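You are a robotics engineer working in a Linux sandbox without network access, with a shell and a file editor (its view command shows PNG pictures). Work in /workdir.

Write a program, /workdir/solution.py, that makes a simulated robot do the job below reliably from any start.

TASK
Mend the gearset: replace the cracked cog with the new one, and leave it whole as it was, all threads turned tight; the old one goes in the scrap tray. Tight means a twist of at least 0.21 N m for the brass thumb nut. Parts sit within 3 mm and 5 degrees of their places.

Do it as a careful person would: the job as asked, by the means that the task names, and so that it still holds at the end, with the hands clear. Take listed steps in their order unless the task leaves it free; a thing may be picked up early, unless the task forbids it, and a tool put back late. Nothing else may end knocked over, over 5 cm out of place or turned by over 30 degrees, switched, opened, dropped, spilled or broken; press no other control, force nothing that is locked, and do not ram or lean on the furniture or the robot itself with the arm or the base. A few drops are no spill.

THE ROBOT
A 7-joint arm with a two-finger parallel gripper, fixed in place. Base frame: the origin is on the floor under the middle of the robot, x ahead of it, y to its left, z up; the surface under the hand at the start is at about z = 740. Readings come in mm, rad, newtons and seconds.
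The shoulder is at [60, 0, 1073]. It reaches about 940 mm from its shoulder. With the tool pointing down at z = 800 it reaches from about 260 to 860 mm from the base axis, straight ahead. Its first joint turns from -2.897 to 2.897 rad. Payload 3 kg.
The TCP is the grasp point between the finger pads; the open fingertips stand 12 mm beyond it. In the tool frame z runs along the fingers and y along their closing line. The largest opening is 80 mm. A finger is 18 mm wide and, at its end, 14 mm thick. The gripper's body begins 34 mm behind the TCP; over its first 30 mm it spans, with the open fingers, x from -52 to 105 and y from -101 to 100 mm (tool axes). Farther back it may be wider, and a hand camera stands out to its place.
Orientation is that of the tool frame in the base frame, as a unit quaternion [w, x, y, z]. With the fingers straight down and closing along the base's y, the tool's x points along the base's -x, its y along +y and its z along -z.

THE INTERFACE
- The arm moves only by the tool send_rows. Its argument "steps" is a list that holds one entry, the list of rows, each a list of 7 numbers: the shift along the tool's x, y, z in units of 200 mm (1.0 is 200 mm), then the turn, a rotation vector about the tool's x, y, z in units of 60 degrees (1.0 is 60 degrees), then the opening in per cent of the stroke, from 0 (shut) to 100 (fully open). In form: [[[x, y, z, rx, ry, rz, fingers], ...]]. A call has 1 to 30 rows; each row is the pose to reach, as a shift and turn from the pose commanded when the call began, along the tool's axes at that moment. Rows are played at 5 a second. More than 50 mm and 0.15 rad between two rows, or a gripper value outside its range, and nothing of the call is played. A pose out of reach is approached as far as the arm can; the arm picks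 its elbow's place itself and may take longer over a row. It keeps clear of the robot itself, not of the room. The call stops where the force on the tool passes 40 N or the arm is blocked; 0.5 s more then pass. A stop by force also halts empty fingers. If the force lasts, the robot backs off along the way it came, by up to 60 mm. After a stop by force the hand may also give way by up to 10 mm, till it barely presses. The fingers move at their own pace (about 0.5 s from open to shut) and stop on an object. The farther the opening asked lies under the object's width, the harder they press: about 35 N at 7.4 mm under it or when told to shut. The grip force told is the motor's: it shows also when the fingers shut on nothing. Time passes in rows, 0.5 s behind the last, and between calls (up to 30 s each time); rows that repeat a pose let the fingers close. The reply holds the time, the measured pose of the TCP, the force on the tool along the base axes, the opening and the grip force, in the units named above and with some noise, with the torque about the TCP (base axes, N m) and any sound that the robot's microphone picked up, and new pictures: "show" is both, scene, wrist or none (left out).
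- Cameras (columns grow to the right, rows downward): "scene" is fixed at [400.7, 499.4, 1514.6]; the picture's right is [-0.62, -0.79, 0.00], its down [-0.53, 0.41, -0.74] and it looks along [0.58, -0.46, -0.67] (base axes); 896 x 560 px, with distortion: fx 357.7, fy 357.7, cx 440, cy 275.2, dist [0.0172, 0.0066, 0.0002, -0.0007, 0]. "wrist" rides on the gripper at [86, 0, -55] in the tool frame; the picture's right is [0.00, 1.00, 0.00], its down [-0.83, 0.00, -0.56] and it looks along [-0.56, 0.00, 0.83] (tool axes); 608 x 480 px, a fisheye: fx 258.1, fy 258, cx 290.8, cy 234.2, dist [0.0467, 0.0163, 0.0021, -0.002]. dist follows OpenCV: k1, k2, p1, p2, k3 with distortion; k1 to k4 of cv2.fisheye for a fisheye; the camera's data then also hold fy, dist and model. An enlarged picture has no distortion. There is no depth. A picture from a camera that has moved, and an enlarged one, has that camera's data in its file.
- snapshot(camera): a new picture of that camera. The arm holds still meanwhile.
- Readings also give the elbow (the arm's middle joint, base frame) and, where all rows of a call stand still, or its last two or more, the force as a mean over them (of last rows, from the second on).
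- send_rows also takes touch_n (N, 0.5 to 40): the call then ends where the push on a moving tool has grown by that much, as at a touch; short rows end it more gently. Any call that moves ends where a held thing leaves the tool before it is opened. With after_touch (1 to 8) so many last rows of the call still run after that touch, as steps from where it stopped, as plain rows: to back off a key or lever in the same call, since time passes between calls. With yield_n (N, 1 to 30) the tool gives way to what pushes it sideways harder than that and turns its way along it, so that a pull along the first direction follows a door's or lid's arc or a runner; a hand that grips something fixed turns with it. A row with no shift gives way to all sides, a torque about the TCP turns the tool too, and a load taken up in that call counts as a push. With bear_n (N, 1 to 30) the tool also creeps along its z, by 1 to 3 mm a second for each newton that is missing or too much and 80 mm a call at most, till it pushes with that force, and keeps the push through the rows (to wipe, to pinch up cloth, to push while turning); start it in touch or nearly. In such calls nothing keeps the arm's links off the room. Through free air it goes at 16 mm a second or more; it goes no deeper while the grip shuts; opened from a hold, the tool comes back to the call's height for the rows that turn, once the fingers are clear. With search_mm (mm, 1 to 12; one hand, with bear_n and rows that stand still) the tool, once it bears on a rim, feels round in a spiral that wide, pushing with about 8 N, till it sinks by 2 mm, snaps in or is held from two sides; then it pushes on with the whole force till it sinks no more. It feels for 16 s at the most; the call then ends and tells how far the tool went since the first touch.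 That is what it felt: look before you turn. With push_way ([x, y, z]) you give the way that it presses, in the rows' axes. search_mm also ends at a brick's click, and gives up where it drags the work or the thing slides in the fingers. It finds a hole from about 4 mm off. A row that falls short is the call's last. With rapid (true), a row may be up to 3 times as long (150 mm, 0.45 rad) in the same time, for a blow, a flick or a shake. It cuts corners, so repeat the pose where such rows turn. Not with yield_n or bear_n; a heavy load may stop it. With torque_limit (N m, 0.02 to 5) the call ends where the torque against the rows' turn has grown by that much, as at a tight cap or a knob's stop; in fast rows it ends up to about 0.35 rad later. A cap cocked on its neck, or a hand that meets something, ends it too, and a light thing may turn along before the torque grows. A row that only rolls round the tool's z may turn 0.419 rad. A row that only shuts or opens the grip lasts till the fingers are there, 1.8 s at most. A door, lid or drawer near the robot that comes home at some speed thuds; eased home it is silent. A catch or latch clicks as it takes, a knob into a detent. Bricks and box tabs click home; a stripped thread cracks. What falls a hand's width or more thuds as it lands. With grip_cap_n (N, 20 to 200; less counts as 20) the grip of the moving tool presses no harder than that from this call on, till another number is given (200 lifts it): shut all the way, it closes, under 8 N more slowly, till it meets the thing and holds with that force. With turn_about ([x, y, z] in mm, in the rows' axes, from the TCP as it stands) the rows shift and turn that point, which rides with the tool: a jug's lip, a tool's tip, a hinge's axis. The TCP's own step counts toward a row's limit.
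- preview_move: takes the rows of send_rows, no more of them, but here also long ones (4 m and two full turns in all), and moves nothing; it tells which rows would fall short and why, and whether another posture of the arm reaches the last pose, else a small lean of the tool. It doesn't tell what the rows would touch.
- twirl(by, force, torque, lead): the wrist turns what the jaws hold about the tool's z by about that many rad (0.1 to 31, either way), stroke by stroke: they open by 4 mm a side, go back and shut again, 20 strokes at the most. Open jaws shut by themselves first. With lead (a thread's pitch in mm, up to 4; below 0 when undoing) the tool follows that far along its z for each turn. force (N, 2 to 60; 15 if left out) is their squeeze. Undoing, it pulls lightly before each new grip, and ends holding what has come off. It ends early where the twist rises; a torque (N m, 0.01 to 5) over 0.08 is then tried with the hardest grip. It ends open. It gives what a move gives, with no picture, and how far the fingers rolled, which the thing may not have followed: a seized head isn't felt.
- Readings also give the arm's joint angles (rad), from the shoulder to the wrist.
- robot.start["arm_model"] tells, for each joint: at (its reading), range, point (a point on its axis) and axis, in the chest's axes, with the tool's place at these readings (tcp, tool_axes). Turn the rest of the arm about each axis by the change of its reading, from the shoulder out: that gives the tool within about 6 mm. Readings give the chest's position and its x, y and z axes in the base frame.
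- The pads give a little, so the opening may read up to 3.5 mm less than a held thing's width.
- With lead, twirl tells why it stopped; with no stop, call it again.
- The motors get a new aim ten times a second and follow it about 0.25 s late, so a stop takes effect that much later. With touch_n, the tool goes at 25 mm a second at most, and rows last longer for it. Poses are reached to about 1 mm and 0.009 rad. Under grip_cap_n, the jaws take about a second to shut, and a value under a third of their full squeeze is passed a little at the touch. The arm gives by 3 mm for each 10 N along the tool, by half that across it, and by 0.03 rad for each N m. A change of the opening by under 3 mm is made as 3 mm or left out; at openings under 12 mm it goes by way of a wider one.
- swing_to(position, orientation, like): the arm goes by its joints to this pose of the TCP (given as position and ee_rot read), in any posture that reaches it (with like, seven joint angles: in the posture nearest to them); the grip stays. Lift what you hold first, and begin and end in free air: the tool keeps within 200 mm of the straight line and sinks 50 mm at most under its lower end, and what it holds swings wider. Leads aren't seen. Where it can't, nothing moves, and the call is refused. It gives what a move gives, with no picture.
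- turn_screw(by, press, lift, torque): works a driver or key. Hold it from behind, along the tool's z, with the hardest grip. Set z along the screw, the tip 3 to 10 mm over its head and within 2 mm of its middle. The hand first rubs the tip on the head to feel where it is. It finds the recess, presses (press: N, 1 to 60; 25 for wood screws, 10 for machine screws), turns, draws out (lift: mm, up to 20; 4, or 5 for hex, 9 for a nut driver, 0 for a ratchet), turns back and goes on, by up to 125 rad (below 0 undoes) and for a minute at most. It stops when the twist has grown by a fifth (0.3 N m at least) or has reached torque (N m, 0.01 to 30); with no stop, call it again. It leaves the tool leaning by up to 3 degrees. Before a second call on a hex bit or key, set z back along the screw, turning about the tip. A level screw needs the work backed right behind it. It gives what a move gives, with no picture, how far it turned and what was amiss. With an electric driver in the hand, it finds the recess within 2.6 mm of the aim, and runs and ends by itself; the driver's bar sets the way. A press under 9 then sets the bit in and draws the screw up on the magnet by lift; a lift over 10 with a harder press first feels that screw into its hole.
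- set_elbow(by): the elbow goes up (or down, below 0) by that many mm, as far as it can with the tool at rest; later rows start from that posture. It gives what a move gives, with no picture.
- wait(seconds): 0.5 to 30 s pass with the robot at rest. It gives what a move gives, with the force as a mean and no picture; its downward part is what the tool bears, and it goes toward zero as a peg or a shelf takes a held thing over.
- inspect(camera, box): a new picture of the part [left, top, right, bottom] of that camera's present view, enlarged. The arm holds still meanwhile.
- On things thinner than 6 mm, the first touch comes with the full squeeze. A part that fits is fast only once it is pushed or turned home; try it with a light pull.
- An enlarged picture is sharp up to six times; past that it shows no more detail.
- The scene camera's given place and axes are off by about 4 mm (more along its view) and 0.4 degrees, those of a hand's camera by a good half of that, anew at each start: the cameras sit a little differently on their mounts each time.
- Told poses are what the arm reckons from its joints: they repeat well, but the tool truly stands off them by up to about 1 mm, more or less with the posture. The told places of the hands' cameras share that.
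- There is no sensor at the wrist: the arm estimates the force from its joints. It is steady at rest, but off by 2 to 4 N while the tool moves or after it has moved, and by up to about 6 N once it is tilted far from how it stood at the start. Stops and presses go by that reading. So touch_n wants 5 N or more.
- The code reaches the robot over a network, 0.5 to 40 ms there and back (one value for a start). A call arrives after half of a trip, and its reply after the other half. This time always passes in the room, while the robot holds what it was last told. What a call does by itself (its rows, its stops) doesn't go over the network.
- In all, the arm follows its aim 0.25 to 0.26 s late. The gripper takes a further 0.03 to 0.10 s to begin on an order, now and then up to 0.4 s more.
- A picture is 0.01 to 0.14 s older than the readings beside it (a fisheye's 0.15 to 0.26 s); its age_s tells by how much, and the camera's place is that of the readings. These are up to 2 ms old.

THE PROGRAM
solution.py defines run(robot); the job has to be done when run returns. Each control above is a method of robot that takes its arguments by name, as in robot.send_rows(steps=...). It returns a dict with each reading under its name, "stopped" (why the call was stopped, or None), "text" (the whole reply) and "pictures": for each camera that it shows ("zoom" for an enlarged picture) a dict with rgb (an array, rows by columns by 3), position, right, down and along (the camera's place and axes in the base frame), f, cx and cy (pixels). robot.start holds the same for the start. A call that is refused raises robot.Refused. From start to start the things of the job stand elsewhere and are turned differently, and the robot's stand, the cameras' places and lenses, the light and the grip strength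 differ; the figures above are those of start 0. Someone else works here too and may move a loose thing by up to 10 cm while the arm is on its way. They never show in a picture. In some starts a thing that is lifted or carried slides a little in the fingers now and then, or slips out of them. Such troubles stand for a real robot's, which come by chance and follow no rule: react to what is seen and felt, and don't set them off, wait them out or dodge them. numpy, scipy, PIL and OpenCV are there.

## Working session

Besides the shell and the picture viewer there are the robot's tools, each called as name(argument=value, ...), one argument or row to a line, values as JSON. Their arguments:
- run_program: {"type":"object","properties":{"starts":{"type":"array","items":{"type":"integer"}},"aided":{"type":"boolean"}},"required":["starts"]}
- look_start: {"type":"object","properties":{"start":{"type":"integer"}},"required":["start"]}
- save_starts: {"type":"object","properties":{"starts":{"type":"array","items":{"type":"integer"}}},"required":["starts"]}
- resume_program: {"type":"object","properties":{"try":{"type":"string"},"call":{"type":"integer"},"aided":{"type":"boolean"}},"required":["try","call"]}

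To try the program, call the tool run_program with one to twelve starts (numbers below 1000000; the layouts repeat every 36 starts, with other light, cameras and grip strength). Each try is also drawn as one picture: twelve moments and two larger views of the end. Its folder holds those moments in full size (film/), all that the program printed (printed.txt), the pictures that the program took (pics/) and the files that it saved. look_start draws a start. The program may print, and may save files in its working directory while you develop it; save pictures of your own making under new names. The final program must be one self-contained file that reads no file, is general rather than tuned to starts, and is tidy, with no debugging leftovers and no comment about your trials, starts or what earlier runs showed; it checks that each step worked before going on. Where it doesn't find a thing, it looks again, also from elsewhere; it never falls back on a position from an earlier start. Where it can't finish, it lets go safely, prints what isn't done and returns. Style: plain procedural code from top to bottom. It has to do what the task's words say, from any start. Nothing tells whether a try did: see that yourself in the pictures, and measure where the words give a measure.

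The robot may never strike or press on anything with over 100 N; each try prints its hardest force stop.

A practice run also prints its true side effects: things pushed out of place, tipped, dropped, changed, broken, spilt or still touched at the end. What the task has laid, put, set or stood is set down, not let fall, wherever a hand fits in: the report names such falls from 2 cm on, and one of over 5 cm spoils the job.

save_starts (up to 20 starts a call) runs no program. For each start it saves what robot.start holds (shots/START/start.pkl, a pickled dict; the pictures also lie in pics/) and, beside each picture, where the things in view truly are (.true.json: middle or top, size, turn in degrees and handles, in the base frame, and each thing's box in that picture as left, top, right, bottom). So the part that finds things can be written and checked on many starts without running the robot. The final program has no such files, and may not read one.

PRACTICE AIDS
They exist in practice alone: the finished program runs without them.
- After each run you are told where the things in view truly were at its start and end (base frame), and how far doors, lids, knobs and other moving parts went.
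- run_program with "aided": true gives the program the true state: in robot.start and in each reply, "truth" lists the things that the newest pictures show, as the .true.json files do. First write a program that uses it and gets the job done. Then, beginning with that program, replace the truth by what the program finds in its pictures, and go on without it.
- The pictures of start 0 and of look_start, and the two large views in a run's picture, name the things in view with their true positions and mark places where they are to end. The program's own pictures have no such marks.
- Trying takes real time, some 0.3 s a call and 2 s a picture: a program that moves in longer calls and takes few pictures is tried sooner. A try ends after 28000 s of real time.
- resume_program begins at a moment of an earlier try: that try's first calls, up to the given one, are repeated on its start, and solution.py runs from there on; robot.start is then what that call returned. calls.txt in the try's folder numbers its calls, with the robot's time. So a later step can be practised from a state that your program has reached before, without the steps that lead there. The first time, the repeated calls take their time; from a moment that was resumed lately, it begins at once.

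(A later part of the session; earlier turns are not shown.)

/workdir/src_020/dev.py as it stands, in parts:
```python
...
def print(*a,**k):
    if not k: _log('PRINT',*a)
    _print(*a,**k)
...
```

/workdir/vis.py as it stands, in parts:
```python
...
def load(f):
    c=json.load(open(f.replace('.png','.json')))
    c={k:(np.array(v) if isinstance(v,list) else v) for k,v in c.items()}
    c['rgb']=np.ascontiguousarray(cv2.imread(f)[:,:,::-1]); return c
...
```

```bash
cd /workdir; cat src/p4.py
```

```text
# ---------------------------------------------------------------- finding parts

def add_part(job, name, kind, where, known=True):
    part = SimpleNamespace(name=name, kind=kind, pose=where, known=known, turn=None, grip=None)
    job.parts.append(part)
    return part


def others(job, part):
    return [other for other in job.parts if other is not part and other is not job.held and other.known]


def on_table(part):
    return abs(part.pose[2, 3] - TABLE) < 0.1 and tilt_of(part.pose) < 0.1


def sightings(job, part, view):
    """Where the patches that could be the part would lie on the table, the likeliest first."""
    mask, taken = own_colour(part.kind, view, others(job, part))
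    patches = blobs(view, binary_fill_holes(mask & ~taken), TABLE + part.kind.height / 2)
    top = job.spots[job.room > 0]
    middles = [middle for middle, width in patches
               if 0.9 < width / part.kind.radius < 3.1 and not behind_leaflet(job.leaflet, view.pose[:3, 3], middle)
               and np.linalg.norm(top - middle, axis=1).min() < 130
               and np.linalg.norm(middle[:2] - SHOULDER[:2]) < 950]
    return sorted(middles, key=lambda middle: np.linalg.norm(middle - part.pose[:3, 3]))[:4]


def fit_on_table(job, part, view, guess):
    kind = part.kind
    where, agreement = fit_part(kind, [view], upright(guess, TABLE, yaw_of(part.pose)),
                                [20, 20, 0, 0, 0, 0 if kind is GUARD else 180], others(job, part))
    if kind is GUARD:
        where, ears_seen = turn_guard_to_ears(view, where)
        agreement *= ears_seen
    return where, agreement


def sight(job, part):
    """Look for a part that stands on the table, at or near its place, from where the hand is."""
    view = look(job)
    for guess in [part.pose[:3, 3]] + sightings(job, part, view)[:2]:
        where, agreement = fit_on_table(job, part, view, guess)
        if agreement > 0.7 and np.linalg.norm(where[:2, 3] - guess[:2]) > 3:
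            where, agreement = fit_on_table(job, part, view, where[:3, 3])
        if agreement > 0.8:
            part.pose = where
            return True
    part.known = False
    return False


def spot_part(job, part, views):
    """The upright pose, on the table or above it, that agrees best with the views."""
    kind = part.kind
    seen = [(view.pose[:3, 3], middle) for view in views for middle in sightings(job, part, view)]
    middles = [middle for _, middle in seen]
    for (eye, middle), (other_eye, other_middle) in combinations(seen, 2):
        ways = np.c_[middle - eye, other_eye - other_middle]
        share = np.linalg.lstsq(ways, other_eye - eye, rcond=None)[0]
        point = eye + share[0] * ways[:, 0]
        if np.linalg.norm(ways @ share - other_eye + eye) < 10 and TABLE < point[2] < SHAFT_TOP + 30:
            middles.insert(0, point)
    fits = [(part.pose, 0.0)]
    for i, middle in enumerate(middles):
        if all(np.linalg.norm(middle - earlier) > 10 for earlier in middles[:i]):
            showing = [view for view in views if not behind_leaflet(job.leaflet, view.pose[:3, 3], middle)]
            guess = upright(middle, middle[2] - kind.height / 2, yaw_of(part.pose))
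            fits.append(fit_part(kind, showing, guess, [20, 20, 5, 0, 0, 180 * (kind is TRAY)], others(job, part)))
    return max(fits, key=lambda fit: fit[1])


def views_round(job, place, height, turns, back=0):
    """Pictures of a place from several sides, from the given height above it or as low as there is room."""
    views = []
    for turn in sorted(turns, key=lambda turn: abs(bearing(place) + turn - job.state[5])):
        yaw = bearing(place) + turn
        for z in np.arange(place[2] + height, HIGH + 1, 20):
            state = level_state(place - back * spin(yaw)[:, 0], z, yaw, 770)
            if clearance(obstacles(job), state, 80) > 10:
                break
        travel(job, state)
        views.append(look(job))
    return views


def overview(job):
    """Pictures of the whole table from high above it."""
    out = job.gearset[:2, 3] - SHOULDER[:2]
    views = []
    go(job, np.r_[level_state(job.state, HIGH, 0, 760)[:3], 0, 0, job.state[5]])
    for side, yaw in ((0, 0), (27, 180), (0, 180), (-27, 180)):
        place = SHOULDER[:2] + spin(side)[:2, :2] @ out
        go(job, level_state(place, HIGH, bearing(place) + yaw, 690))
        views.append(look(job))
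    return views


def in_tray(job, where):
    return job.tray.known and (np.abs(placed(np.linalg.inv(job.tray.pose), where[:3, 3])) < [56, 46, 40]).all()


def ground_gap(job, kind, where):
    """How far the part's lowest point is from the nearest surface that could bear it."""
    levels = [TABLE + 4] if kind is not TRAY and in_tray(job, where) else [TABLE]
    if (np.abs(placed(np.linalg.inv(job.gearset), where[:3, 3])[:2]) < [135, 105]).all():
        levels += [PLATE, GEAR_TOP, NUT_SEAT]
    return np.abs(lowest(kind, where) - np.array(levels)).min()


def examine(job, part, views, guess):
    """The part's pose however it may lie, and how well that agrees with the views."""
    kind = part.kind
    middle = placed(guess, [0, 0, kind.height / 2])

    def refined(where):
        return fit_part(kind, views, where, [10, 10, 10, 20, 20, 0 if kind is GUARD else 180], others(job, part))

    def merit(fit):
        return fit[1] - 0.012 * min(ground_gap(job, kind, fit[0]), 5)

    tips = [(0, 0)] + [(180, 0)] * (kind in (COG, NUT))
    tips += [(tip, side) for tip in (45, 90, 130) for side in range(0, 360, 45)
             if kind in (COG, NUT) or (kind is KNOB and tip <= 90)]
    fits = []
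    for tip, side in tips:
        lying = spin(tip, spin(side)[:, 0]) @ spin(yaw_of(guess))
        fits.append(refined(pose(middle, lying) @ pose([0, 0, -kind.height / 2])))
        if len(fits) >= 2 and max(map(merit, fits[:2])) > 0.92:
            break
    return max((refined(where) for where, _ in sorted(fits, key=merit)[-3:]), key=merit)


def search(job, part):
    """Find a part that has slipped or been moved: near its last place first, then on the whole table."""
    job.opening = 0 if job.held else 80
    for wide in (False, True, True):
        views = overview(job) if wide else views_round(job, np.r_[part.pose[:2, 3], TABLE], 170, (-60, 60))
        where, agreement = spot_part(job, part, views)
        if agreement < 0.4:
            continue
        part.pose = where
        views = views_round(job, where[:3, 3], 80 + 50 * (part.kind in (GUARD, TRAY)), (-60, 60, 180), 30)
        where, agreement = examine(job, part, views, where)
        if agreement > 0.65:
            if part.kind is KNOB and tilt_of(where) > 90:
                where = turned(where @ pose([0, 0, KNOB.height]), 180, (1, 0, 0))
            if tilt_of(where) < 10:
                where = upright(where[:3, 3], TABLE if abs(where[2, 3] - TABLE) < 3 else where[2, 3], yaw_of(where))
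            if part.kind is GUARD:
                where = turn_guard_to_ears(views[-1], where)[0]
            part.pose, part.known = where, True
            return
    raise Stuck(f"the {part.name} cannot be found")


# ---------------------------------------------------------------- taking and putting down

def roomiest(job, part, options, opening):
    """Of the options (tool pose, cost, anything), the state and last entry of the one that is
    in reach and has the best balance of room and cost. None if none will do."""
    low, tall = obstacles(job, part)
    best, best_cost = None, np.inf
    for tool, cost, extra in sorted(options, key=lambda option: option[1]):
        if cost - 20 > best_cost:
            break
        state = state_of(tool, bearing(tool[:3, 3]) + 45)
        cost += 0.015 * abs(state[5] - job.state[5]) + 0.03 * max(0, abs(state[5] - bearing(state) - 45) - 110)
        if reachable(state) and reachable(raised(state, HOVER)):
            room = clearance((low[low[:, 2] > state[2] - 12.5], tall), state, opening)
            if room > 1 and cost - min(room, 20) < best_cost:
                best, best_cost = (state, extra), cost - min(room, 20)
    return best


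def plan_grasp(job, part):
    """A state from which to take the part, with the tool as nearly along its axis as may be,
    and the tool's pose in the part's frame."""
    kind, tilt = part.kind, tilt_of(part.pose)
    standing = tilt < 35
    part.grip, grip_z = kind.grips[0 if standing else -1]
    ground = lowest(kind, part.pose)
    if tilt > 8 and tilt < 172:
        level = heading(part.pose[2, :2])
        turns = [level + way + off for way in (0, 180) for off in ((-60, -30, 0, 30, 60, 90) if standing else (0,))]
    else:
        turns = (90, 270) if kind is GUARD else range(0, 360, 36 if kind is KNOB else 10)
    options = []
    for turn in turns:
        for pitch in range(-32, 33, 4) if standing else range(-178, 180, 4):
            height = grip_z + standing * 9 * abs(np.sin(np.radians(pitch)))
            tool = part.pose @ turned(pose([0, 0, height], spin(turn) @ DOWN), pitch, (0, 1, 0))
            rise = ground + tip_depth(tool, part.grip + 16) + 1.2 - tool[2, 3]
            if lean_of(tool) < 52 and rise < (3 if standing else 20):
                tool[2, 3] += max(rise, 0)
                tilt_left = max(0, pitch - 46, -pitch - 22)
                cost = 3 * abs(pitch) + lean_of(tool) if standing else 4 * tilt_left + 0.3 * lean_of(tool)
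                options.append((tool, cost + 4 * (turn != part.turn), (np.linalg.inv(part.pose) @ tool, turn)))
    best = roomiest(job, part, options, part.grip + 16)
    if best is None:
        raise Stuck(f"the hand cannot get at the {part.name}")
    state, (grasp, part.turn) = best
    return state, grasp


def reach_for(job, part):
    """Bring the open fingers round the part, following it if it has moved."""
    for _ in range(5):
        if not part.known:
            search(job, part)
        state, grasp = plan_grasp(job, part)
        job.opening = part.grip + 16
        travel(job, raised(state, HOVER))
        if on_table(part) and not sight(job, part):
            continue
        seen = state_of(part.pose @ grasp, state[5])
        if np.abs(seen - state).max() > 10 or not reachable(seen, 1):
            continue
        go(job, raised(seen, 30))
        if lower(job, seen) < 2.5:
            return
        go(job, raised(job.state, HOVER))
        part.known = False
    raise Trouble(f"the fingers did not get round the {part.name}")


def hold(job, part):
    """Shut the fingers on the part, which draws it to their middle."""
    set_fingers(job, 0)
    if abs(job.width - part.grip) > 3.5:
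        part.known = False
        raise Trouble(f"the fingers did not get hold of the {part.name}")
    job.in_hand = np.linalg.inv(job.tool) @ part.pose
    job.in_hand[1, 3] -= placed(job.in_hand, [0, 0, part.kind.height / 2])[1]
    job.held = part


def check_grip(job):
    """Look whether the part that hangs in the fingers has slid down or turned, and allow for that."""
    part = job.held
    if lean_of(job.in_hand) > 35:
        return
    view = look(job)
    seen, agreement = fit_part(part.kind, [view], part.pose, [0, 0, 8, 0, 0, 5 * (part.kind is COG)], held=True)
    if agreement > 0.75:
        part.pose, job.in_hand = seen, np.linalg.inv(job.tool) @ seen


def lift(job, by):
    goal = raised(job.state, by)
    if play(job, between(job.state, goal, 6, 3))["stopped"] and job.state[2] < goal[2] - 6:
        raise Trouble(f"the {job.held.name} does not come free")


def take(job, part):
    reach_for(job, part)
    hold(job, part)
    lift(job, 20 if lowest(part.kind, part.pose) < TABLE + 3 else np.clip(SHAFT_TOP + 8 - part.pose[2, 3], 20, HOVER))


def let_go(job, where):
    """Open the fingers from the part, which then stands at the given pose, and rise from it."""
    part, job.held = job.held, None
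    part.pose = where
    set_fingers(job, part.grip + 14)
    go(job, raised(job.state, HOVER))


def parking(job, part, reserved=()):
    """Bare places on the table, near the part and in easy reach, with room for it and the hand. The best first."""
    room = job.room
    taken = [(other.pose[:3, 3], np.hypot(*other.kind.half) if other.kind is TRAY else max(other.kind.half))
             for other in others(job, part) if other.kind is not BASE]
    for place, radius in taken + list(reserved):
        room = np.minimum(room, np.linalg.norm(job.spots[:, :2] - place[:2], axis=1) - radius)
    spare = room - max(part.kind.half)
    out = np.linalg.norm(job.spots[:, :2] - SHOULDER[:2], axis=1)
    easy = 160 if tilt_of(part.pose) < 35 else 30
    cost = (np.linalg.norm(job.spots[:, :2] - part.pose[:2, 3], axis=1) + 2 * np.maximum(0, np.abs(out - 550) - easy)
            + 5 * np.maximum(0, (25 if part.kind is GUARD else 55) - spare))
    order = [i for i in np.argsort(cost) if spare[i] > (0 if part.kind is GUARD else 25) and 330 < out[i] < 785]
    things = obstacles(job, part)
    width, grip_z = part.kind.grips[0]
    for spot in job.spots[order]:
        states = [level_state(spot, TABLE + grip_z, yaw) for yaw in range(0, 360, 45)]
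        if tilt_of(part.pose) >= 35:
            level = tool_pose(level_state(spot, TABLE + 30, bearing(spot)))
            leaning = [state_of(turned(level, pitch, (0, 1, 0)), bearing(spot)) for pitch in (-26, 50)]
            if not all(reachable(raised(state, HOVER)) and clearance(things, state, 60) > 12 for state in leaning):
                continue
        if sum(clearance(things, state, width + 16) > 15 for state in states) >= 4:
            return spot
    raise Stuck(f"there is no room to put the {part.name} down")


def resting_poses(job, place, z):
    """Options for setting the held part down at a place, as upright as the hand can turn it."""
    part, options = job.held, []
    for lean in range(-28, 53, 4):
        for yaw in range(0, 360, 15):
            tool = pose([0, 0, 0], spin(bearing(place)) @ spin(lean, (0, 1, 0)) @ spin(yaw) @ DOWN)
            where = tool @ job.in_hand
            middle = placed(where, [0, 0, part.kind.height / 2])
            tool[:3, 3] = np.r_[place[:2] - middle[:2], z - lowest(part.kind, where)]
            if tool[2, 3] - tip_depth(tool, part.grip + 14) > z + 0.5:
                options.append((tool, 4 * tilt_of(where) + 0.3 * abs(lean), tool @ job.in_hand))
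    return options


def hover_over(job, options, height):
    """Carry the held part over the best of the options. Gives the state that puts it there, and its pose then."""
    best = roomiest(job, job.held, options, job.held.grip + 14)
    if best is None:
        raise Trouble(f"the hand has no room to put the {job.held.name} there")
    state, where = best
    travel(job, raised(state, height))
    check_grip(job)
    return state_of(where @ np.linalg.inv(job.in_hand), state[5]), where


def set_down(job, state, z):
    """Lower the held part till it touches down at height z, and let it go."""
    part = job.held
    go(job, raised(state, 22))
    if not -8 < lower(job, raised(state, -10), 6) - 10 < 8 + 0.1 * part.kind.half[0]:
        go(job, raised(state, 35))
        raise Trouble(f"the {part.name} did not touch down where it should")
    part.known = tilt_of(part.pose) < 8
    let_go(job, upright(part.pose[:3, 3], z, yaw_of(part.pose)))


def park(job, reserved=()):
    """Set the held part down on the table, and look where it stands."""
    part, reserved = job.held, list(reserved)
    for _ in range(4):
        spot = parking(job, part, reserved)
        try:
            set_down(job, hover_over(job, resting_poses(job, spot, TABLE), 35)[0], TABLE)
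        except Trouble:
            if not job.held:
                raise
            reserved.append((spot, 30))
            continue
        if part.known:
            sight(job, part)
        return
    raise Stuck(f"the {part.name} cannot be put down")


def persist(job, step, *args):
    """Do a step, and after a slip or a miss free the hand and do it again."""
    for _ in range(7):
        try:
            if job.held:
                park(job)
            return step(job, *args)
        except Trouble as trouble:
            print(f"Again: {trouble}.")
            back_off(job)
    raise Stuck("a step went wrong too often")


def back_off(job):
    try:
        if not job.held:
            set_fingers(job, min(80, job.width + 12))
        go(job, raised(job.state, np.clip(SHAFT_TOP + 45 - job.state[2], 0, HOVER + 20)))
    except Trouble as trouble:
        print(f"While backing off, {trouble}.")
```

```bash
cd /workdir; cat src/p5.py; cat src/dev.py
```

```text
# ---------------------------------------------------------------- the gearset's steps

def seat(job, xy, z):
    return job.gearset @ pose([*xy, z])


def find_gearset(job):
    hints = [spot_gearset(make_view(picture)) for picture in job.robot.start["pictures"].values()]
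    places = [hint[:2, 3] for hint in hints if hint is not None]
    places += [SHOULDER[:2] + 600 * spin(side)[:2, 0] for side in (0, 35, 70, 105, 50, 0, -35, -70, -105)]
    go(job, raised(job.state, max(0, HIGH - job.state[2])))
    for place in places:
        go(job, level_state(place, HIGH, bearing(place), 690))
        gearset = spot_gearset(look(job))
        if gearset is not None:
            return gearset
    raise Stuck("the gearset cannot be found")


def survey(job):
    """Learn where everything stands, and how the hand's camera truly sits."""
    job.gearset = find_gearset(job)
    high = overview(job)
    job.leaflet = spot_leaflet(high, job.gearset)
    close = []
    for skew in (0, 35):
        stands = [level_state(placed(job.gearset, [x, 0, 0]), TABLE + z, yaw_of(job.gearset) + yaw + skew, 798)
                  for x, z, yaw in ((104, 165, 180), (0, 190, 90), (-104, 165, 0), (0, 145, 270))]
        for state in sorted(stands, key=lambda state: -state[5]):
            travel(job, state)
            close.append(look(job))
        job.gearset, job.mount, agreeing = calibrate(close, job.gearset)
        if agreeing >= 14:
            break
    else:
        raise Stuck("the gearset cannot be measured")
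    for view in high:
        view.pose = view.told @ job.mount
    job.leaflet = spot_leaflet(high + close, job.gearset)
    job.spots, job.room = free_table(high, job.gearset, job.leaflet)

    add_part(job, "base", BASE, seat(job, (0, 0), TABLE))
    add_part(job, "sun gear", SUN, seat(job, (0, 0), PLATE))
    job.cogs = [add_part(job, "cog", COG, seat(job, pin, PLATE)) for pin in PINS]
    job.guard = add_part(job, "guard", GUARD, seat(job, (0, 0), GUARD_SEAT))
    job.nuts = [add_part(job, "nut", NUT, seat(job, stud, NUT_SEAT)) for stud in STUDS]
    job.knob_seat = fit_part(KNOB, close, seat(job, (0, 0), KNOB_SEAT), [0, 0, 0, 0, 0, 180])[0]
    job.knob = add_part(job, "knob", KNOB, job.knob_seat)
    job.tray = add_part(job, "scrap tray", TRAY, seat(job, (0, 0), TABLE), known=False)
    job.new_cog = add_part(job, "new cog", COG, seat(job, (0, 0), TABLE), known=False)
    for part in (job.tray, job.new_cog):
        where, agreement = spot_part(job, part, high)
        if agreement > 0.6:
            part.pose, part.known = upright(where[:3, 3], TABLE, yaw_of(where)), True
        else:
            search(job, part)


def stand_on_table(job, part, reserved=()):
    """Bring a part to stand on the table, turning it up in stages if it has fallen over."""
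    for _ in range(7):
        if not part.known:
            search(job, part)
        if on_table(part):
            return
        if part.kind is NUT and stud_under(job, part) is not None:
            unscrew(job, part)
        else:
            take(job, part)
        park(job, reserved)
    raise Trouble(f"the {part.name} does not stand on the table")


def take_off(job, part):
    """Take a part off the gearset, leaving room on the table for the guard."""
    stand_on_table(job, part, [] if part is job.guard else [(parking(job, job.guard), max(GUARD.half))])


def stud_under(job, nut):
    for stud in STUDS:
        if apart(nut.pose, seat(job, stud, 0)) < 4 and tilt_of(nut.pose) < 12:
            return seat(job, stud, NUT_SEAT)


def twirl(job, stud, **how):
    """Strokes on the nut between the fingers. Unless it has come off, the open hand then stands
    straight and level with it again. Gives why the strokes stopped."""
    height = job.state[2]
    reply = note(job, job.robot.twirl(force=30, lead=PITCH if how["by"] > 0 else -PITCH, **how))
    why = reply["stopped"] or ""
    if "come off" not in why:
        height -= reply.get("fingers rolled", 0) * PITCH / (2 * np.pi)
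        open_round_nut(job, stud, height)
    return why


def open_round_nut(job, stud, height):
    width, grip_z = NUT.grips[0]
    if job.width < width + 5:
        set_fingers(job, width + 15)
    job.opening = width + 15
    height = np.clip(height, NUT_SEAT + grip_z, STUD_TOP + grip_z - 2)
    go(job, np.r_[stud[:2, 3], height, 0, 0, bearing(stud[:3, 3]) + 90])


def tighten(job, stud):
    """Turn the nut with the hardest grip. Gives whether it withstood the twist three times running."""
    withstood = 0
    for _ in range(6):
        set_fingers(job, 0)
        gripped = abs(job.width - NUT.grips[0][0]) < 3
        stroke = between(job.state, job.state - [0, 0, 0, 0, 0, 84], 1, 4)
        why = play(job, stroke, torque_limit=TWIST)["stopped"] or ""
        withstood = withstood + 1 if gripped and "torque" in why else 0
        open_round_nut(job, stud, job.state[2])
        if withstood == 3:
            return True
    return False


def unscrew(job, nut):
    """Turn the nut off its stud and lift it clear."""
    stud = stud_under(job, nut)
    nut.pose = upright(stud[:3, 3], nut.pose[2, 3], 0)
    reach_for(job, nut)
    for _ in range(5):
        why = twirl(job, stud, by=-31)
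        if "come off" in why or "nothing" in why:
            break
    nut.pose = upright(job.state, job.state[2] - NUT.grips[0][1], 0)
    hold(job, nut)
    if play(job, between(job.state, raised(job.state, 20), 3, 3), touch_n=12)["stopped"]:
        let_go(job, nut.pose)
        nut.known = False
        raise Trouble("the nut is still on its thread")


def view_of_cogs(job, yaw):
    """A picture with the camera straight over the open gearset."""
    state = level_state(job.gearset[:3, 3], SHAFT_TOP + 45, yaw)
    travel(job, level_state(job.gearset[:3, 3] - 86 * tool_pose(state)[:3, 0], state[2], state[5]))
    return look(job)


def find_cracked_cog(job):
    """Tell the cracked cog by its white marks, and note how the teeth of all three stand."""
    for turn in (180, 120, 60):
        view = view_of_cogs(job, bearing(job.gearset[:3, 3]) + turn)
        teal, light = colour_mask(view, "teal").astype(np.float32), grey(view)
        faces = np.vstack([circle(r, z, 48) for r, z in ((7, 32), (8.5, 32), (10, 32), (14.5, 16), (16.5, 16))])
        white = []
        for cog in job.cogs:
            on_cog = sample(view, teal, placed(cog.pose, faces))
            shade = sample(view, light, placed(cog.pose, faces))
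            white.append(np.mean((on_cog < 0.5) & (shade > 1.3 * np.median(shade))) if on_cog.mean() > 0.4 else np.nan)
        order = np.argsort(white)
        if np.isfinite(white).all() and white[order[2]] > 2 * white[order[1]] + 0.04:
            break
    else:
        raise Stuck("none of the cogs shows as cracked")
    phases = [yaw_of(fit_part(COG, [view], cog.pose, [1, 1, 0, 0, 0, 180], others(job, cog))[0]) for cog in job.cogs]
    phase = np.angle(np.exp(2j * np.pi * np.array(phases) / COG.period).sum()) * COG.period / (2 * np.pi)
    for cog in job.cogs:
        cog.pose = upright(cog.pose[:3, 3], PLATE, phase)
    job.old_cog = job.cogs[order[2]]
    job.old_cog.name, job.cog_seat = "cracked cog", job.old_cog.pose


def scrap_old_cog(job):
    cog, tray = job.old_cog, job.tray
    if not cog.known:
        search(job, cog)
    if in_tray(job, cog.pose):
        return
    if tilt_of(cog.pose) > 10:
        stand_on_table(job, cog)
    take(job, cog)
    for _ in range(4):
        if not tray.known:
            search(job, tray)
        options = [(tool, cost + 0.2 * np.hypot(x, y), where)
                   for x, y in ((0, 0), (-14, -9), (-14, 9), (14, -9), (14, 9))
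                   for tool, cost, where in resting_poses(job, placed(tray.pose, [x, y, 0]), TABLE + 4)]
        before = tray.pose
        state, _ = hover_over(job, options, 45)
        if sight(job, tray) and apart(before, tray.pose) < 5 and abs(wrapped(yaw_of(before) - yaw_of(tray.pose), 180)) < 10:
            set_down(job, state, TABLE + 4)
            cog.pose, agreement = fit_part(COG, [look(job)], cog.pose, [10, 10, 0, 0, 0, 180])
            cog.known = agreement > 0.5
            if cog.known and in_tray(job, cog.pose):
                return
            break
    raise Trouble("the cracked cog is not in the tray")


def fetch(job, part):
    """Take a part from the table with the tool along its axis, first bringing it nearer if that cannot be done at once."""
    for _ in range(4):
        stand_on_table(job, part)
        take(job, part)
        if lean_of(job.in_hand) < 3 and tilt_of(part.pose) < 3:
            return
        park(job)
    raise Trouble(f"the {part.name} cannot be held straight")


def bring_to(job, where, first_contact):
    """Carry the held part over its seat and lower it till it bears. Gives the state that seats it."""
    period = job.held.kind.period
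    seats = [(turned(where, turn), 10 * (turn != 0 and job.held.kind in (KNOB, GUARD))) for turn in range(0, 360, period)]
    height = first_contact - where[2, 3]
    state, _ = hover_over(job, [(s @ np.linalg.inv(job.in_hand), cost, s) for s, cost in seats], height + 16)
    state[3:5] = 0
    go(job, raised(state, height + 4))
    lower(job, raised(state, -4))
    return state


def work_down(job, state, above):
    """Rock and feel the held part further down, if it has caught more than so far above its seat."""
    rock = 5 if job.held.kind is COG else 2.5 if job.held.kind is GUARD else 0
    for turn in (rock, 2.2 * rock, 0, 2.2 * rock):
        if job.state[2] - state[2] < above:
            return
        if turn:
            turns = turn * np.sin(np.linspace(0, 2 * np.pi, 21)[1:])
            play(job, [job.state + [0, 0, 0, 0, 0, turn] for turn in turns], bear_n=7)
        else:
            play(job, [job.state] * 3, bear_n=8, search_mm=4)
        lower(job, np.r_[job.state[:2], state[2] - 4, job.state[3:]], 8)
        if job.state[2] - state[2] >= above:
            hang = job.in_hand[2, 3]
            check_grip(job)
            state[2] += job.in_hand[2, 3] - hang
    if job.state[2] - state[2] >= above:
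        lift(job, HOVER)
        raise Trouble(f"the {job.held.name} does not go down to its seat")


def is_seated(job, part, where):
    """Look whether the part that was let go stands down on its seat."""
    kind = part.kind
    part.pose, agreement = fit_part(kind, [look(job)], where, [0.3, 0.3, 5, 0, 0, 0 if kind is GUARD else 180],
                                    others(job, part))
    part.known = agreement > 0.6 and -7 < part.pose[2, 3] - where[2, 3] < 4
    if part.known:
        part.pose = where
    return part.known


def put_on(job, part, where, first_contact):
    """Fit the cog or the guard."""
    fetch(job, part)
    work_down(job, bring_to(job, where, first_contact), 2.5)
    let_go(job, where)
    if not is_seated(job, part, where):
        raise Trouble(f"the {part.name} is not down on its seat")


def screw_on(job, nut, stud):
    """Start the nut on its stud and turn it down tight."""
    if not nut.known:
        search(job, nut)
    if stud_under(job, nut) is not None and apart(nut.pose, stud) < 4:
        nut.pose = upright(stud[:3, 3], nut.pose[2, 3], 0)
        reach_for(job, nut)
    else:
        fetch(job, nut)
        state = bring_to(job, stud, STUD_TOP)
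        work_down(job, state, STUD_TOP - NUT_SEAT - 0.5)
        if job.state[2] - state[2] < 3:
            lift(job, 25)
            raise Trouble("the nut missed its stud")
        job.held = None
    nut.known = False
    tight = any((twirl(job, stud, by=31, torque=0.2) or minute >= 2) and tighten(job, stud) for minute in range(5))
    go(job, raised(job.state, HOVER))
    down = is_seated(job, nut, stud)
    if tight and not down:
        nut.known = True
        unscrew(job, nut)
    if not (tight and down):
        raise Trouble("the nut is not down tight")


def press_on_knob(job):
    fetch(job, job.knob)
    state = bring_to(job, job.knob_seat, SHAFT_TOP)
    work_down(job, state, 5)
    for force in (24, 30):
        heard = play(job, [job.state] * 12, bear_n=force)["text"]
        if "snap" in heard or "click" in heard:
            break
    else:
        lift(job, 35)
        raise Trouble("the knob did not click")
    let_go(job, job.knob_seat)
    if not is_seated(job, job.knob, job.knob_seat):
        raise Trouble("the knob is not down on its seat")


def give_up(job):
    """Put down whatever is held, if that can be done, and draw the hand away."""
    try:
        if job.held:
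            park(job)
    except (Trouble, Stuck):
        if job.held:
            lower(job, raised(job.state, TABLE - job.state[2]))
            let_go(job, job.held.pose)
    back_off(job)


def run(robot):
    job = SimpleNamespace(robot=robot, mount=np.eye(4), opening=80, held=None, parts=[], leaflet=None)
    note(job, robot.start)
    steps = [
        ("find the gearset, the new cog and the tray", lambda: survey(job)),
        ("pull off the knob", lambda: persist(job, take_off, job.knob)),
        ("undo the first nut", lambda: persist(job, take_off, job.nuts[0])),
        ("undo the second nut", lambda: persist(job, take_off, job.nuts[1])),
        ("lift off the guard", lambda: persist(job, take_off, job.guard)),
        ("tell which cog is cracked", lambda: persist(job, find_cracked_cog)),
        ("put the cracked cog in the scrap tray", lambda: persist(job, scrap_old_cog)),
        ("fit the new cog", lambda: persist(job, put_on, job.new_cog, job.cog_seat, PIN_TOP)),
        ("put the guard back", lambda: persist(job, put_on, job.guard, seat(job, (0, 0), GUARD_SEAT), SHAFT_TOP)),
        ("tighten the first nut", lambda: persist(job, screw_on, job.nuts[0], seat(job, STUDS[0], NUT_SEAT))),
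        ("tighten the second nut", lambda: persist(job, screw_on, job.nuts[1], seat(job, STUDS[1], NUT_SEAT))),
        ("press the knob on", lambda: persist(job, press_on_knob)),
    ]
    for done, (name, step) in enumerate(steps):
        try:
            step()
        except (Trouble, Stuck, robot.Refused) as reason:
            print(f"Stopped: {reason}. Not done: " + "; ".join(name for name, _ in steps[done:]) + ".")
            give_up(job)
            return
    go(job, raised(job.state, 60))
    print("The gearset is mended and the cracked cog is in the scrap tray.")


# ================= development harness
import time as _t, sys as _sys, traceback as _tb
np.set_printoptions(precision=1,suppress=True,linewidth=220)
_L=open('log.txt','w'); _N=[0]; _last={}
def _log(*a): print(*a,file=_L,flush=True)
_print=print
def print(*a,**k):
    if not k: _log('PRINT',*a)
    _print(*a,**k)
class _Robot:
    def __init__(s,r): s.r=r; s.start=r.start; s.Refused=r.Refused
    def __getattr__(s,n):
        f=getattr(s.r,n)
        def call(**k):
            _N[0]+=1; r=f(**k)
            if 'ee_rot' not in r:
                _log(f"#{_N[0]} {n}")
                if 'truth' in r:
                    T=r['truth']; T=T['things'] if isinstance(T,dict) else T
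                    _last['truth']=[t for t in T if 'centre' in t]
                return r
            _last['r']=r
            if n=='wait' and k.get('seconds')==0.5: return r
            st=[fr.name for fr in _tb.extract_stack()[-7:-1] if fr.name not in('play','go','call','<lambda>','persist','run') and not fr.name.startswith('_')][-2:]
            w,x,y,z=r['ee_rot']; T=pose(r['position'],Rotation.from_quat([x,y,z,w]).as_matrix())
            S=state_of(T,bearing(T[:3,3])-np.degrees(r['joint angles'][6]))
            kk={a:b for a,b in k.items() if a not in('steps','camera')}
            ex=[l for l in r['text'].split('\n') if l.startswith(('heard','fingers rolled','note'))]
            _log(f"#{_N[0]} t{r['time_s']:.0f} {'>'.join(st)} {n if n!='send_rows' else len(k['steps'][0])}",kk or '',S,'F',np.array(r['force']),f"Mz{r['moment'][2]:.2f} w{r['gripper_width']}"+(f" g{r['gripper_force']:.0f}" if r['gripper_force']>5 else ''),(r['stopped'] or '')[:90],*ex)
            if 'truth' in r and n=='snapshot':
                T=r['truth']; T=T['things'] if isinstance(T,dict) else T
                _last['truth']=[t for t in T if 'centre' in t]
            return r
        return call
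_fit=fit_part
def fit_part(kind,views,guess,freedom,others=(),held=False):
    t=_t.process_time(); p,a=_fit(kind,views,guess,freedom,others,held)
    nm=[n for n in('COG','NUT','KNOB','GUARD','TRAY') if globals()[n] is kind][0]
    q=np.linalg.inv(views[0].tool)@p if held else p
    c=placed(p,[0,0,{'COG':16,'NUT':8,'KNOB':8,'GUARD':11.5,'TRAY':15}[nm]]); tr=''
    if _last.get('truth'):
        b=min(_last['truth'],key=lambda t:np.linalg.norm(c-t['centre'])+(0 if nm.lower() in t['name'] and 'gear' not in t['name'] else 1e3))
        tr=f"err{c-b['centre']} dyaw{wrapped(yaw_of(p)-b['yaw'],kind.period):.1f} tilt{b['tilt']}"
        if held: tr+=f" TRUE{placed(np.linalg.inv(views[0].tool),b['centre'])}"
    _log(f"    fit {nm}{'/held' if held else ''} x{len(views)}",q[:3,3],f'tilt{tilt_of(q):.0f}/{heading(q[:2,2]):.0f}',f"yaw{yaw_of(q):.1f} a={a:.2f} {_t.process_time()-t:.1f}s",tr)
    return p,a
_cal=calibrate
def calibrate(v,g):
    G,m,n=_cal(v,g); _log('    cal',G[:2,3],round(yaw_of(G),2),m[:3,3],np.degrees(Rotation.from_matrix(m[:3,:3]).as_rotvec()).round(2).tolist(),n); return G,m,n
_ears=turn_guard_to_ears
def turn_guard_to_ears(v,w):
    p,ok=_ears(v,w); _log(f'    ears {yaw_of(w):.2f} -> {yaw_of(p):.2f}',ok); return p,ok
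_run=run
def run(robot):
    _run(_Robot(robot))
    _print('calls',_N[0],'sim',_last['r']['time_s'])
```

```bash
cd /workdir; cat tmp/t8.py; cat tmp/h.py; cat tmp/sub.py; cat tmp/lg.sh; ls runs | tail -30
```

```text
# offline reach check of all layouts from truth
exec(open('/workdir/tmp/h.py').read())
import ast
def layout(s):
    T=things(s); by=lambda n:[t for t in T if t['name']==n]
    g=by('ring gear')[0]; job=SimpleNamespace(gearset=upright(g['centre'],0,g['yaw']),parts=[],held=None,leaflet=None,width=80,opening=80)
    l=by('leaflet')
    if l: job.leaflet=upright(l[0]['centre'],0,l[0]['yaw'])@pose([0,-96.5,0])
    add_part(job, "sun gear", SUN, seat(job, (0, 0), PLATE))
    job.cogs = [add_part(job, "cog", COG, seat(job, pin, PLATE)) for pin in PINS]
    job.nuts = [add_part(job, "nut", NUT, seat(job, stud, NUT_SEAT)) for stud in STUDS]
    c=[t for t in by('cog') if t['centre'][2]<760]; tr=by('scrap tray')
    job.new_cog=add_part(job,'new cog',COG,upright(c[0]['centre'],TABLE,0)) if c else None
    job.tray=add_part(job,'tray',TRAY,upright(tr[0]['centre'],TABLE,tr[0]['yaw'])) if tr else None
    job.state=level_state(job.gearset[:3,3],900,bearing(job.gearset[:3,3]))
    return job
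def arm_room(job,st):
    e=np.zeros((0,3)); low,tall=obstacles(job); return clearance((e,tall),st,40)
if __name__=='__main__':
  for s in range(36):
    job=layout(s); out=[]
    for p in job.nuts+[job.cogs[0],job.new_cog]:
        if p is None: out.append('?'); continue
        try:
            st,_=plan_grasp(job,p); out.append(f"{p.name[:3]} r{np.linalg.norm(st[:2]-SHOULDER[:2]):.0f} L{lean_of(tool_pose(st)):.0f} {arm_room(job,st):.0f}")
        except Stuck: out.append(p.name+' STUCK')
        if p.kind is NUT: job.parts.remove(p) if False else None
    print(s,job.gearset[:2,3],round(yaw_of(job.gearset)),job.leaflet is not None,' | '.join(out))
import sys,glob,json,pickle,time,warnings,re; sys.path.insert(0,'/workdir')
import vis
from vis import load,gtruth,save
for f in sorted(glob.glob('/workdir/src/p[0-9].py')): exec(compile(open(f).read(),f,'exec'))
np.set_printoptions(precision=2,suppress=True,linewidth=200)
DS=(0,1,3,5,8,10,13,16,17,21,22,27)
def wr(s): return sorted(glob.glob(f'/workdir/runs/012_start{s}/pics/*_wrist.png'))
def things(s):
    out={}
    for c in ('scene','wrist'):
        for t in json.load(open(f'/workdir/shots/{s%36}/pics/000_{c}.true.json'))['things']:
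            if 'centre' in t: out[(t['name'],tuple(t['centre']))]=t
    return list(out.values())
CAMT=pose([86,0,-55],np.array([[0,1,0],[-0.829,0,-0.559],[-0.559,0,0.829]]).T)
def mv(f,mount=np.eye(4),width=80):
    v=make_view(load(f),mount); v.tool=v.told@np.linalg.inv(CAMT); v.width=width; return v
def runviews(d):
    """{log call number: view} of a dev run"""
    L=open(f'/workdir/runs/{d}/log.txt').read().split('\n'); fs=sorted(glob.glob(f'/workdir/runs/{d}/pics/*_wrist.png'),key=lambda f:int(f.split('/')[-1].split('_')[0]))[1:]
    mount=np.eye(4)
    for l in L:
        if l.startswith('    cal'):
            g=re.findall(r'\[([^\]]*)\]',l); mount=offset(np.r_[[float(x) for x in g[1].split()],[float(x) for x in g[2].split(',')]])
    out={}; w=80; k=0
    for l in L:
        m=re.search(r' w([\d.]+)',l)
        if l.startswith('#') and m: w=float(m.group(1))
        if l.startswith('#') and l.split()[1]=='snapshot' and k<len(fs):
            out[int(l.split()[0][1:])]=(fs[k],mount,w); k+=1
    return lambda n: mv(*out[n]),out
def overlay(kind,v,where,size=300,plain=False):
    H,W=v.rgb.shape[:2]; c=project(v,placed(where,[0,0,kind.height/2])); d=np.linalg.norm(where[:3,3]-v.pose[:3,3]); r=(np.hypot(kind.radius,kind.height/2)+12)/d*v.picture['f']*1.1
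    uv=np.stack(np.meshgrid(np.linspace(c[0]-r,c[0]+r,size),np.linspace(c[1]-r,c[1]+r,size)),-1)
    im=cv2.remap(v.rgb,uv.astype(np.float32),None,cv2.INTER_CUBIC); way=rays(v,uv)
    if plain: return im
    g=(outline_gap(kind,where,v.pose[:3,3],way.reshape(-1,3))<0).reshape(size,size).astype(np.uint8)
    m=cv2.remap(colour_mask(v,kind.colour).astype(np.uint8),uv.astype(np.float32),None,cv2.INTER_NEAREST)
    k=np.ones((2,2),np.uint8)
    im[cv2.morphologyEx(m,cv2.MORPH_GRADIENT,k)>0]=(255,255,0)
    im[cv2.morphologyEx(behind_hand(v,way).astype(np.uint8),cv2.MORPH_GRADIENT,k)>0]=(0,255,0)
    im[cv2.morphologyEx(g,cv2.MORPH_GRADIENT,k)>0]=(0,0,255)
    return im
def tile(ims,cols):
    ims=ims+[ims[0]*0]*(-len(ims)%cols); return np.vstack([np.hstack(ims[i:i+cols]) for i in range(0,len(ims),cols)])
def sub(f,a,b,n=1):
    f='/workdir/src/'+f+'.py'
    s=open(f).read(); assert s.count(a)>=1,(f,a)
    if n==1: assert s.count(a)==1,(f,a,s.count(a))
    open(f,'w').write(s.replace(a,b))
def redef(f,name,new):
    import re
    f='/workdir/src/'+f+'.py'
    s=open(f).read(); i=s.index('def '+name+'('); m=re.search(r'\n\n\n(?=\S)',s[i:]); j=i+m.start()+1 if m else len(s)
    new=new.strip('\n')
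    open(f,'w').write(s[:i]+new+'\n'+s[j:] if new else s[:i]+s[j:].lstrip('\n'))
#!/bin/bash
# lg.sh run from to : compact log (runs of fit lines collapsed to the last 3)
sed -n "$2,$3p" /workdir/runs/$1/log.txt | grep -v "snapshot$" | sed 's/F \[[^]]*\] Mz[-0-9.]*//; s/  */ /g' | awk '/^ fit/{b[n++]=$0;next}{for(i=(n>3?n-3:0);i<n;i++)print b[i];n=0;print}END{for(i=(n>3?n-3:0);i<n;i++)print b[i]}' | cut -c1-${4:-170}
012_start27
012_start3
012_start5
012_start8
013_start0
014_start0
015_start1
015_start17
015_start27
015_start3
015_start8
015_start9
016_start0
017_start1
018_start1
018_start8
019_start0
019_start8
020_start0
020_start13
020_start21
020_start5
021_start10
021_start16
021_start17
021_start18
021_start26
021_start3
022_start10
022_start8
```

```bash
cd /workdir; python3 -c "
import pickle,numpy as np
np.set_printoptions(precision=2,suppress=True,linewidth=200)
s=pickle.load(open('shots/16/start.pkl','rb'))
print(s.keys())
am=s['arm_model']
print(am)
print(s['elbow'],s['joint angles'],s['position'])
"; cat shots/16/pics/*scene*.true.json | python3 -c "
import sys,json
T=json.load(sys.stdin)
T=T['things'] if isinstance(T,dict) else T
for t in T: print({k:v for k,v in t.items() if k not in ('box',)})
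"
```

```text
dict_keys(['stopped', 'text', 'time_s', 'position', 'ee_rot', 'force', 'moment', 'gripper_width', 'gripper_force', 'joint angles', 'elbow', 'chest position', 'chest axes', 'pictures', 'arm_model'])
{'at': [0.50213, -0.36181, 0.01763, 2.41047, 0.00716, 1.09188, 0.5133], 'range': [[-2.86234, 2.86234], [-1.72788, 1.72788], [-2.86234, 2.86234], [0.10472, 3.03687], [-2.86234, 2.86234], [-0.57596, 3.12414], [-3.64774, 2.07694]], 'point': [[60.0, 0.0, 0.0], [60.0, 0.0, 0.0], [-38.0, -53.8, 295.5], [28.9, -15.4, 324.7], [358.3, 171.8, 221.4], [358.3, 171.8, 221.4], [435.0, 215.2, 114.5]], 'axis': [[0.0, 0.0, 1.0], [-0.4812, 0.8766, 0.0], [-0.3103, -0.1703, 0.9353], [-0.4956, 0.8685, -0.0062], [0.7727, 0.4376, -0.4599], [-0.4927, 0.8702, 0.0001], [0.0008, 0.0006, -1.0]], 'slides': [False, False, False, False, False, False, False], 'tcp': [435.0, 215.3, 14.5], 'tool_axes': [[-1.0, -0.0019, -0.0008], [-0.002, 1.0, 0.0005], [0.0008, 0.0006, -1.0]]}
[29.0, -15.1, 1397.9] [0.503, -0.361, 0.017, 2.41, 0.007, 1.093, 0.513] [435.1, 215.2, 1087.4]
{'name': 'ring gear', 'centre': [295.0, 665.0, 762.0], 'size': [164.0, 164.0, 16.0], 'yaw': -180.0, 'tilt': 0, 'foot_top_z': [754.0, 770.0]}
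{'name': 'sun gear', 'centre': [295.0, 665.0, 792.0], 'size': [48.0, 48.0, 77.0], 'yaw': -180.0, 'tilt': 0, 'foot_top_z': [754.0, 831.0]}
{'name': 'cog', 'centre': [562.0, 548.0, 756.0], 'size': [48.0, 48.0, 32.0], 'yaw': 18.0, 'tilt': 0, 'foot_top_z': [740.0, 772.0]}
{'name': 'cog', 'centre': [257.0, 643.0, 770.0], 'size': [48.0, 48.0, 32.0], 'yaw': -150.0, 'tilt': 0, 'foot_top_z': [754.0, 786.0]}
{'name': 'cog', 'centre': [333.0, 643.0, 770.0], 'size': [48.0, 48.0, 32.0], 'yaw': -30.0, 'tilt': 0, 'foot_top_z': [754.0, 786.0]}
{'name': 'clear guard', 'centre': [295.0, 665.0, 801.0], 'size': [234.0, 176.0, 23.0], 'yaw': 180.0, 'tilt': 0, 'foot_top_z': [790.0, 813.0]}
{'name': 'brass thumb nut', 'centre': [399.0, 665.0, 803.0], 'size': [29.0, 29.0, 16.0], 'yaw': -180.0, 'tilt': 0, 'foot_top_z': [795.0, 811.0]}
{'name': 'brass thumb nut', 'centre': [191.0, 665.0, 803.0], 'size': [29.0, 29.0, 16.0], 'yaw': -180.0, 'tilt': 0, 'foot_top_z': [795.0, 811.0]}
{'name': 'red hand knob', 'centre': [295.0, 665.0, 823.0], 'size': [51.0, 51.0, 16.0], 'yaw': -180.0, 'tilt': 0, 'foot_top_z': [815.0, 831.0]}
{'name': 'cracked cog', 'centre': [295.0, 709.0, 770.0], 'size': [48.0, 48.0, 32.0], 'yaw': 90.0, 'tilt': 0, 'foot_top_z': [754.0, 786.0]}
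{'name': 'scrap tray', 'top': [65.0, 637.0, 744.0], 'size': [112.0, 92.0], 'yaw': -148.0}
{'name': 'leaflet', 'centre': [286.0, 436.0, 873.0], 'size': [420.0, 193.0, 265.0], 'yaw': -179.0, 'tilt': 0, 'foot_top_z': [740.0, 1005.0]}
```

```bash
cd /workdir; ls runs/021_start16 runs/021_start16/film; tail -30 runs/021_start16/log.txt | cut -c1-200; python3 tmp/t8.py
```

```text
runs/021_start16:
calls.txt
film
film.png
log.txt
pics
printed.txt
solution.py

runs/021_start16/film:
00_0s.png
01_15s.png
02_30s.png
03_44s.png
04_60s.png
05_72s.png
06_148s.png
07_253s.png
08_281s.png
09_420s.png
10_490s.png
11_547s.png
#96 t505 set_down>let_go 3  [-81.8 441.3 813.7  -0.2  -0.1 258. ] F [0.3 0.6 0. ] Mz0.05 w51.6 
#98 snapshot
    fit GUARD x1 [-82.4 441.3 740. ] tilt0/0 yaw167.9 a=0.95 0.3s err[-0.4  0.3  0.5] dyaw1.9 tilt0
    ears 167.89 -> 166.46 True
#99 t510 view_of_cogs>travel 15  [266.  583.9 876.9   0.   -0.  250.7] F [-0.3  2.3 -2. ] Mz-0.08 w51.6 
#101 snapshot
#102 t514 view_of_cogs>travel 12  [209.9 650.5 876.5  -0.1   0.1 190.6] F [ 1.5 -0.4 -2.4] Mz0.04 w51.6 
#104 snapshot
    fit COG x1 [293.6 710.8 754. ] tilt0/0 yaw-179.8 a=0.87 0.8s err[-1.4  1.8  0. ] dyaw-9.8 tilt0
    fit COG x1 [255.1 643.7 754. ] tilt0/0 yaw180.0 a=0.93 0.8s err[-1.9  0.7  0. ] dyaw10.0 tilt0
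    fit COG x1 [333.  643.6 754. ] tilt0/0 yaw178.7 a=0.93 0.7s err[-0.   0.6  0. ] dyaw8.7 tilt0
#105 t522 reach_for>travel 15  [293.9 710.  834.1   0.1   0.1 119.3] F [ 0.9 -1.3  0. ] Mz0.10 w39.7 
#106 t523 take>reach_for 2  [294.5 710.6 813.9   0.1  -0.2 119.7] F [ 1.5  0.8 -1.2] Mz0.18 w39.7 
#107 t526 reach_for>lower 12 {'touch_n': 7} [293.8 710.2 784.1   0.1  -0.2 119.7] F [ 1.2 -0.1 -0.4] Mz0.25 w39.7 
#108 t527 hold>set_fingers 1  [293.6 710.2 783.7   0.   -0.  119.7] F [ 1.  -0.7 -1.2] Mz0.19 w23.2 g35 
#109 t529 take>lift 9  [293.5 709.6 834.7   0.   -0.  119.7] F [-0.5 -0.1 -1.7] Mz0.19 w23.2 g35 
#110 t534 hover_over>travel 16  [ 63.8 639.  817.6  -0.1  -0.1  89.6] F [-0.2 -0.4 -2.2] Mz0.11 w23.2 g35 
#112 snapshot
    fit COG/held x1 [ 0.2 -0.  29.4] tilt180/-26 yaw-59.4 a=0.93 0.4s err[-1.1  0.6  0.2] dyaw9.0 tilt0 TRUE[ 0.8 -1.1 13.6]
#114 snapshot
    fit TRAY x1 [ 62.9 638.7 740. ] tilt0/0 yaw-147.7 a=0.98 0.3s err[-2.1  1.7  0. ] dyaw0.3 tilt0
#115 t537 scrap_old_cog>set_down 2  [ 64.4 638.1 794.8   0.2   0.2  90.1] F [-1.1  2.9 -0.5] Mz0.08 w23.2 g35 
#116 t540 set_down>lower 13 {'touch_n': 6} [ 64.  639.6 773.8   0.2   0.2  90.1] F [-0.4  0.4 -0.4] Mz0.10 w23.2 g35 stopped in row 11: the force on the tool changed by as much as was asked; the comma
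#117 t541 let_go>set_fingers 1  [ 63.7 638.6 773.7   0.2   0.2  90.1] F [ 0.2  1.4 -1.6] Mz0.02 w37.1 
#118 t542 set_down>let_go 3  [ 63.2 638.4 824.2   0.   -0.2  90.1] F [ 1.2  0.6 -1.9] Mz-0.02 w37.1 
#120 snapshot
    fit COG x1 [ 63.1 640.3 744. ] tilt0/0 yaw-33.1 a=0.73 0.7s err[-0.9  3.3  0. ] dyaw6.9 tilt0
PRINT Stopped: the hand cannot get at the new cog. Not done: fit the new cog; put the guard back; tighten the first nut; tighten the second nut; press the knob on.
#121 t546 back_off>set_fingers 1  [ 63.3 638.5 824.    0.   -0.2  90.1] F [ 1.1  0.6 -1.9] Mz-0.02 w49.3 
#122 t547 give_up>back_off 3  [ 63.6 638.3 875.1   0.1  -0.1  90.1] F [-0.6 -0.6 -1.8] Mz0.09 w49.3 
0 [635.  95.] -90 True nut r608 L0 88 | nut r575 L0 85 | cog r539 L0 78 | new r404 L0 64
1 [685. 145.] -90 False nut r673 L0 104 | nut r626 L0 104 | cog r599 L0 78 | new r800 L4 63
2 [685. 245.] -90 False nut r716 L0 104 | nut r641 L0 104 | cog r631 L0 78 | new r619 L0 64
3 [685. 145.] -90 False nut r673 L0 104 | nut r626 L0 104 | cog r599 L0 78 | new r767 L0 64
4 [635. 145.] -90 False nut r627 L0 104 | nut r576 L0 104 | cog r550 L0 78 | new r494 L0 64
5 [417. 622.] -45 False nut r751 L0 104 | nut r697 L0 104 | cog r675 L0 78 | new r737 L0 64
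6 [685.  95.] -90 False nut r656 L0 104 | nut r625 L0 104 | cog r589 L0 78 | new r759 L0 64
7 [685.  95.] -90 False nut r656 L0 104 | nut r625 L0 104 | cog r589 L0 78 | new r778 L0 64
8 [608. 332.] 135 True nut r673 L0 78 | nut r624 L0 87 | cog r684 L0 78 | new r795 L4 6
9 [346. 693.] -45 False nut r795 L0 104 | nut r716 L0 104 | cog r709 L0 78 | new r663 L0 64
10 [453. 658.] -45 False nut r798 L0 104 | nut r748 L0 104 | cog r724 L0 78 | new r637 L0 64
11 [685. 195.] -90 False nut r693 L0 104 | nut r632 L0 104 | cog r613 L0 78 | new r533 L0 64
12 [417. 622.] -45 False nut r751 L0 104 | nut r697 L0 104 | cog r675 L0 78 | new r707 L0 64
13 [635. 145.] -90 False nut r627 L0 104 | nut r576 L0 104 | cog r550 L0 78 | new r676 L0 64
14 [453. 587.] -45 False nut r734 L0 104 | nut r694 L0 104 | cog r663 L0 78 | new r795 L0 64
15 [685. 245.] -90 False nut r716 L0 104 | nut r641 L0 104 | cog r631 L0 78 | new r685 L0 64
16 [295. 665.] -180 True nut r746 L0 37 | nut r678 L0 58 | cog r747 L0 34 | new cog STUCK
17 [382. 658.] -45 False nut r773 L0 104 | nut r706 L0 104 | cog r691 L0 78 | new r846 L16 44
18 [685. 245.] -90 False nut r716 L0 104 | nut r641 L0 104 | cog r631 L0 78 | new r810 L4 63
19 [488. 622.] -45 False nut r781 L0 104 | nut r743 L0 104 | cog r712 L0 78 | new r515 L0 64
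20 [635. 245.] -90 False nut r673 L0 104 | nut r592 L0 104 | cog r585 L0 78 | new r688 L0 64
21 [735. 195.] -90 False nut r738 L0 104 | nut r681 L0 104 | cog r660 L0 78 | new r648 L0 64
22 [635. 245.] -90 False nut r673 L0 104 | nut r592 L0 104 | cog r585 L0 78 | new r740 L0 64
23 [635. 245.] -90 False nut r673 L0 104 | nut r592 L0 104 | cog r585 L0 78 | new r567 L0 64
24 [452. 587.] -45 False nut r733 L0 104 | nut r693 L0 104 | cog r663 L0 78 | new r727 L0 64
25 [685. 145.] -90 False nut r673 L0 104 | nut r626 L0 104 | cog r599 L0 78 | new r538 L0 64
26 [382. 658.] -45 False nut r773 L0 104 | nut r706 L0 104 | cog r691 L0 78 | new r827 L12 51
27 [346. 693.] -45 False nut r795 L0 104 | nut r716 L0 104 | cog r709 L0 78 | new r810 L4 63
28 [382. 658.] -45 False nut r773 L0 104 | nut r706 L0 104 | cog r691 L0 78 | new r806 L4 63
29 [635.  95.] -90 False nut r608 L0 104 | nut r575 L0 104 | cog r539 L0 78 | new r577 L0 64
30 [685. 245.] -90 False nut r716 L0 104 | nut r641 L0 104 | cog r631 L0 78 | new r782 L0 64
31 [453. 658.] -45 False nut r798 L0 104 | nut r748 L0 104 | cog r724 L0 78 | new r742 L0 64
32 [685. 145.] -90 False nut r673 L0 104 | nut r626 L0 104 | cog r599 L0 78 | new r721 L0 64
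33 [635.  95.] -90 False nut r608 L0 104 | nut r575 L0 104 | cog r539 L0 78 | new r519 L0 64
34 [453. 658.] -45 False nut r798 L0 104 | nut r748 L0 104 | cog r724 L0 78 | new r535 L0 64
35 [685. 195.] -90 False nut r693 L0 104 | nut r632 L0 104 | cog r613 L0 78 | new r524 L0 64
```

```bash
cd /workdir; python3 -c "
import json,glob
for s in range(36):
    names=set()
    for c in ('scene','wrist'):
        T=json.load(open(f'shots/{s}/pics/000_{c}.true.json'))['things']
        for t in T: names.add(t['name'])
    print(s,sorted(names-{'ring gear','sun gear','cog','clear guard','brass thumb nut','red hand knob','cracked cog','scrap tray'}))
"
```

```text
0 ['leaflet']
1 []
2 []
3 []
4 []
5 []
6 []
7 []
8 ['leaflet']
9 []
10 []
11 []
12 []
13 []
14 []
15 []
16 ['leaflet']
17 []
18 []
19 []
20 []
21 []
22 []
23 []
24 []
25 []
26 []
27 []
28 []
29 []
30 []
31 []
32 []
33 []
34 []
35 []
```

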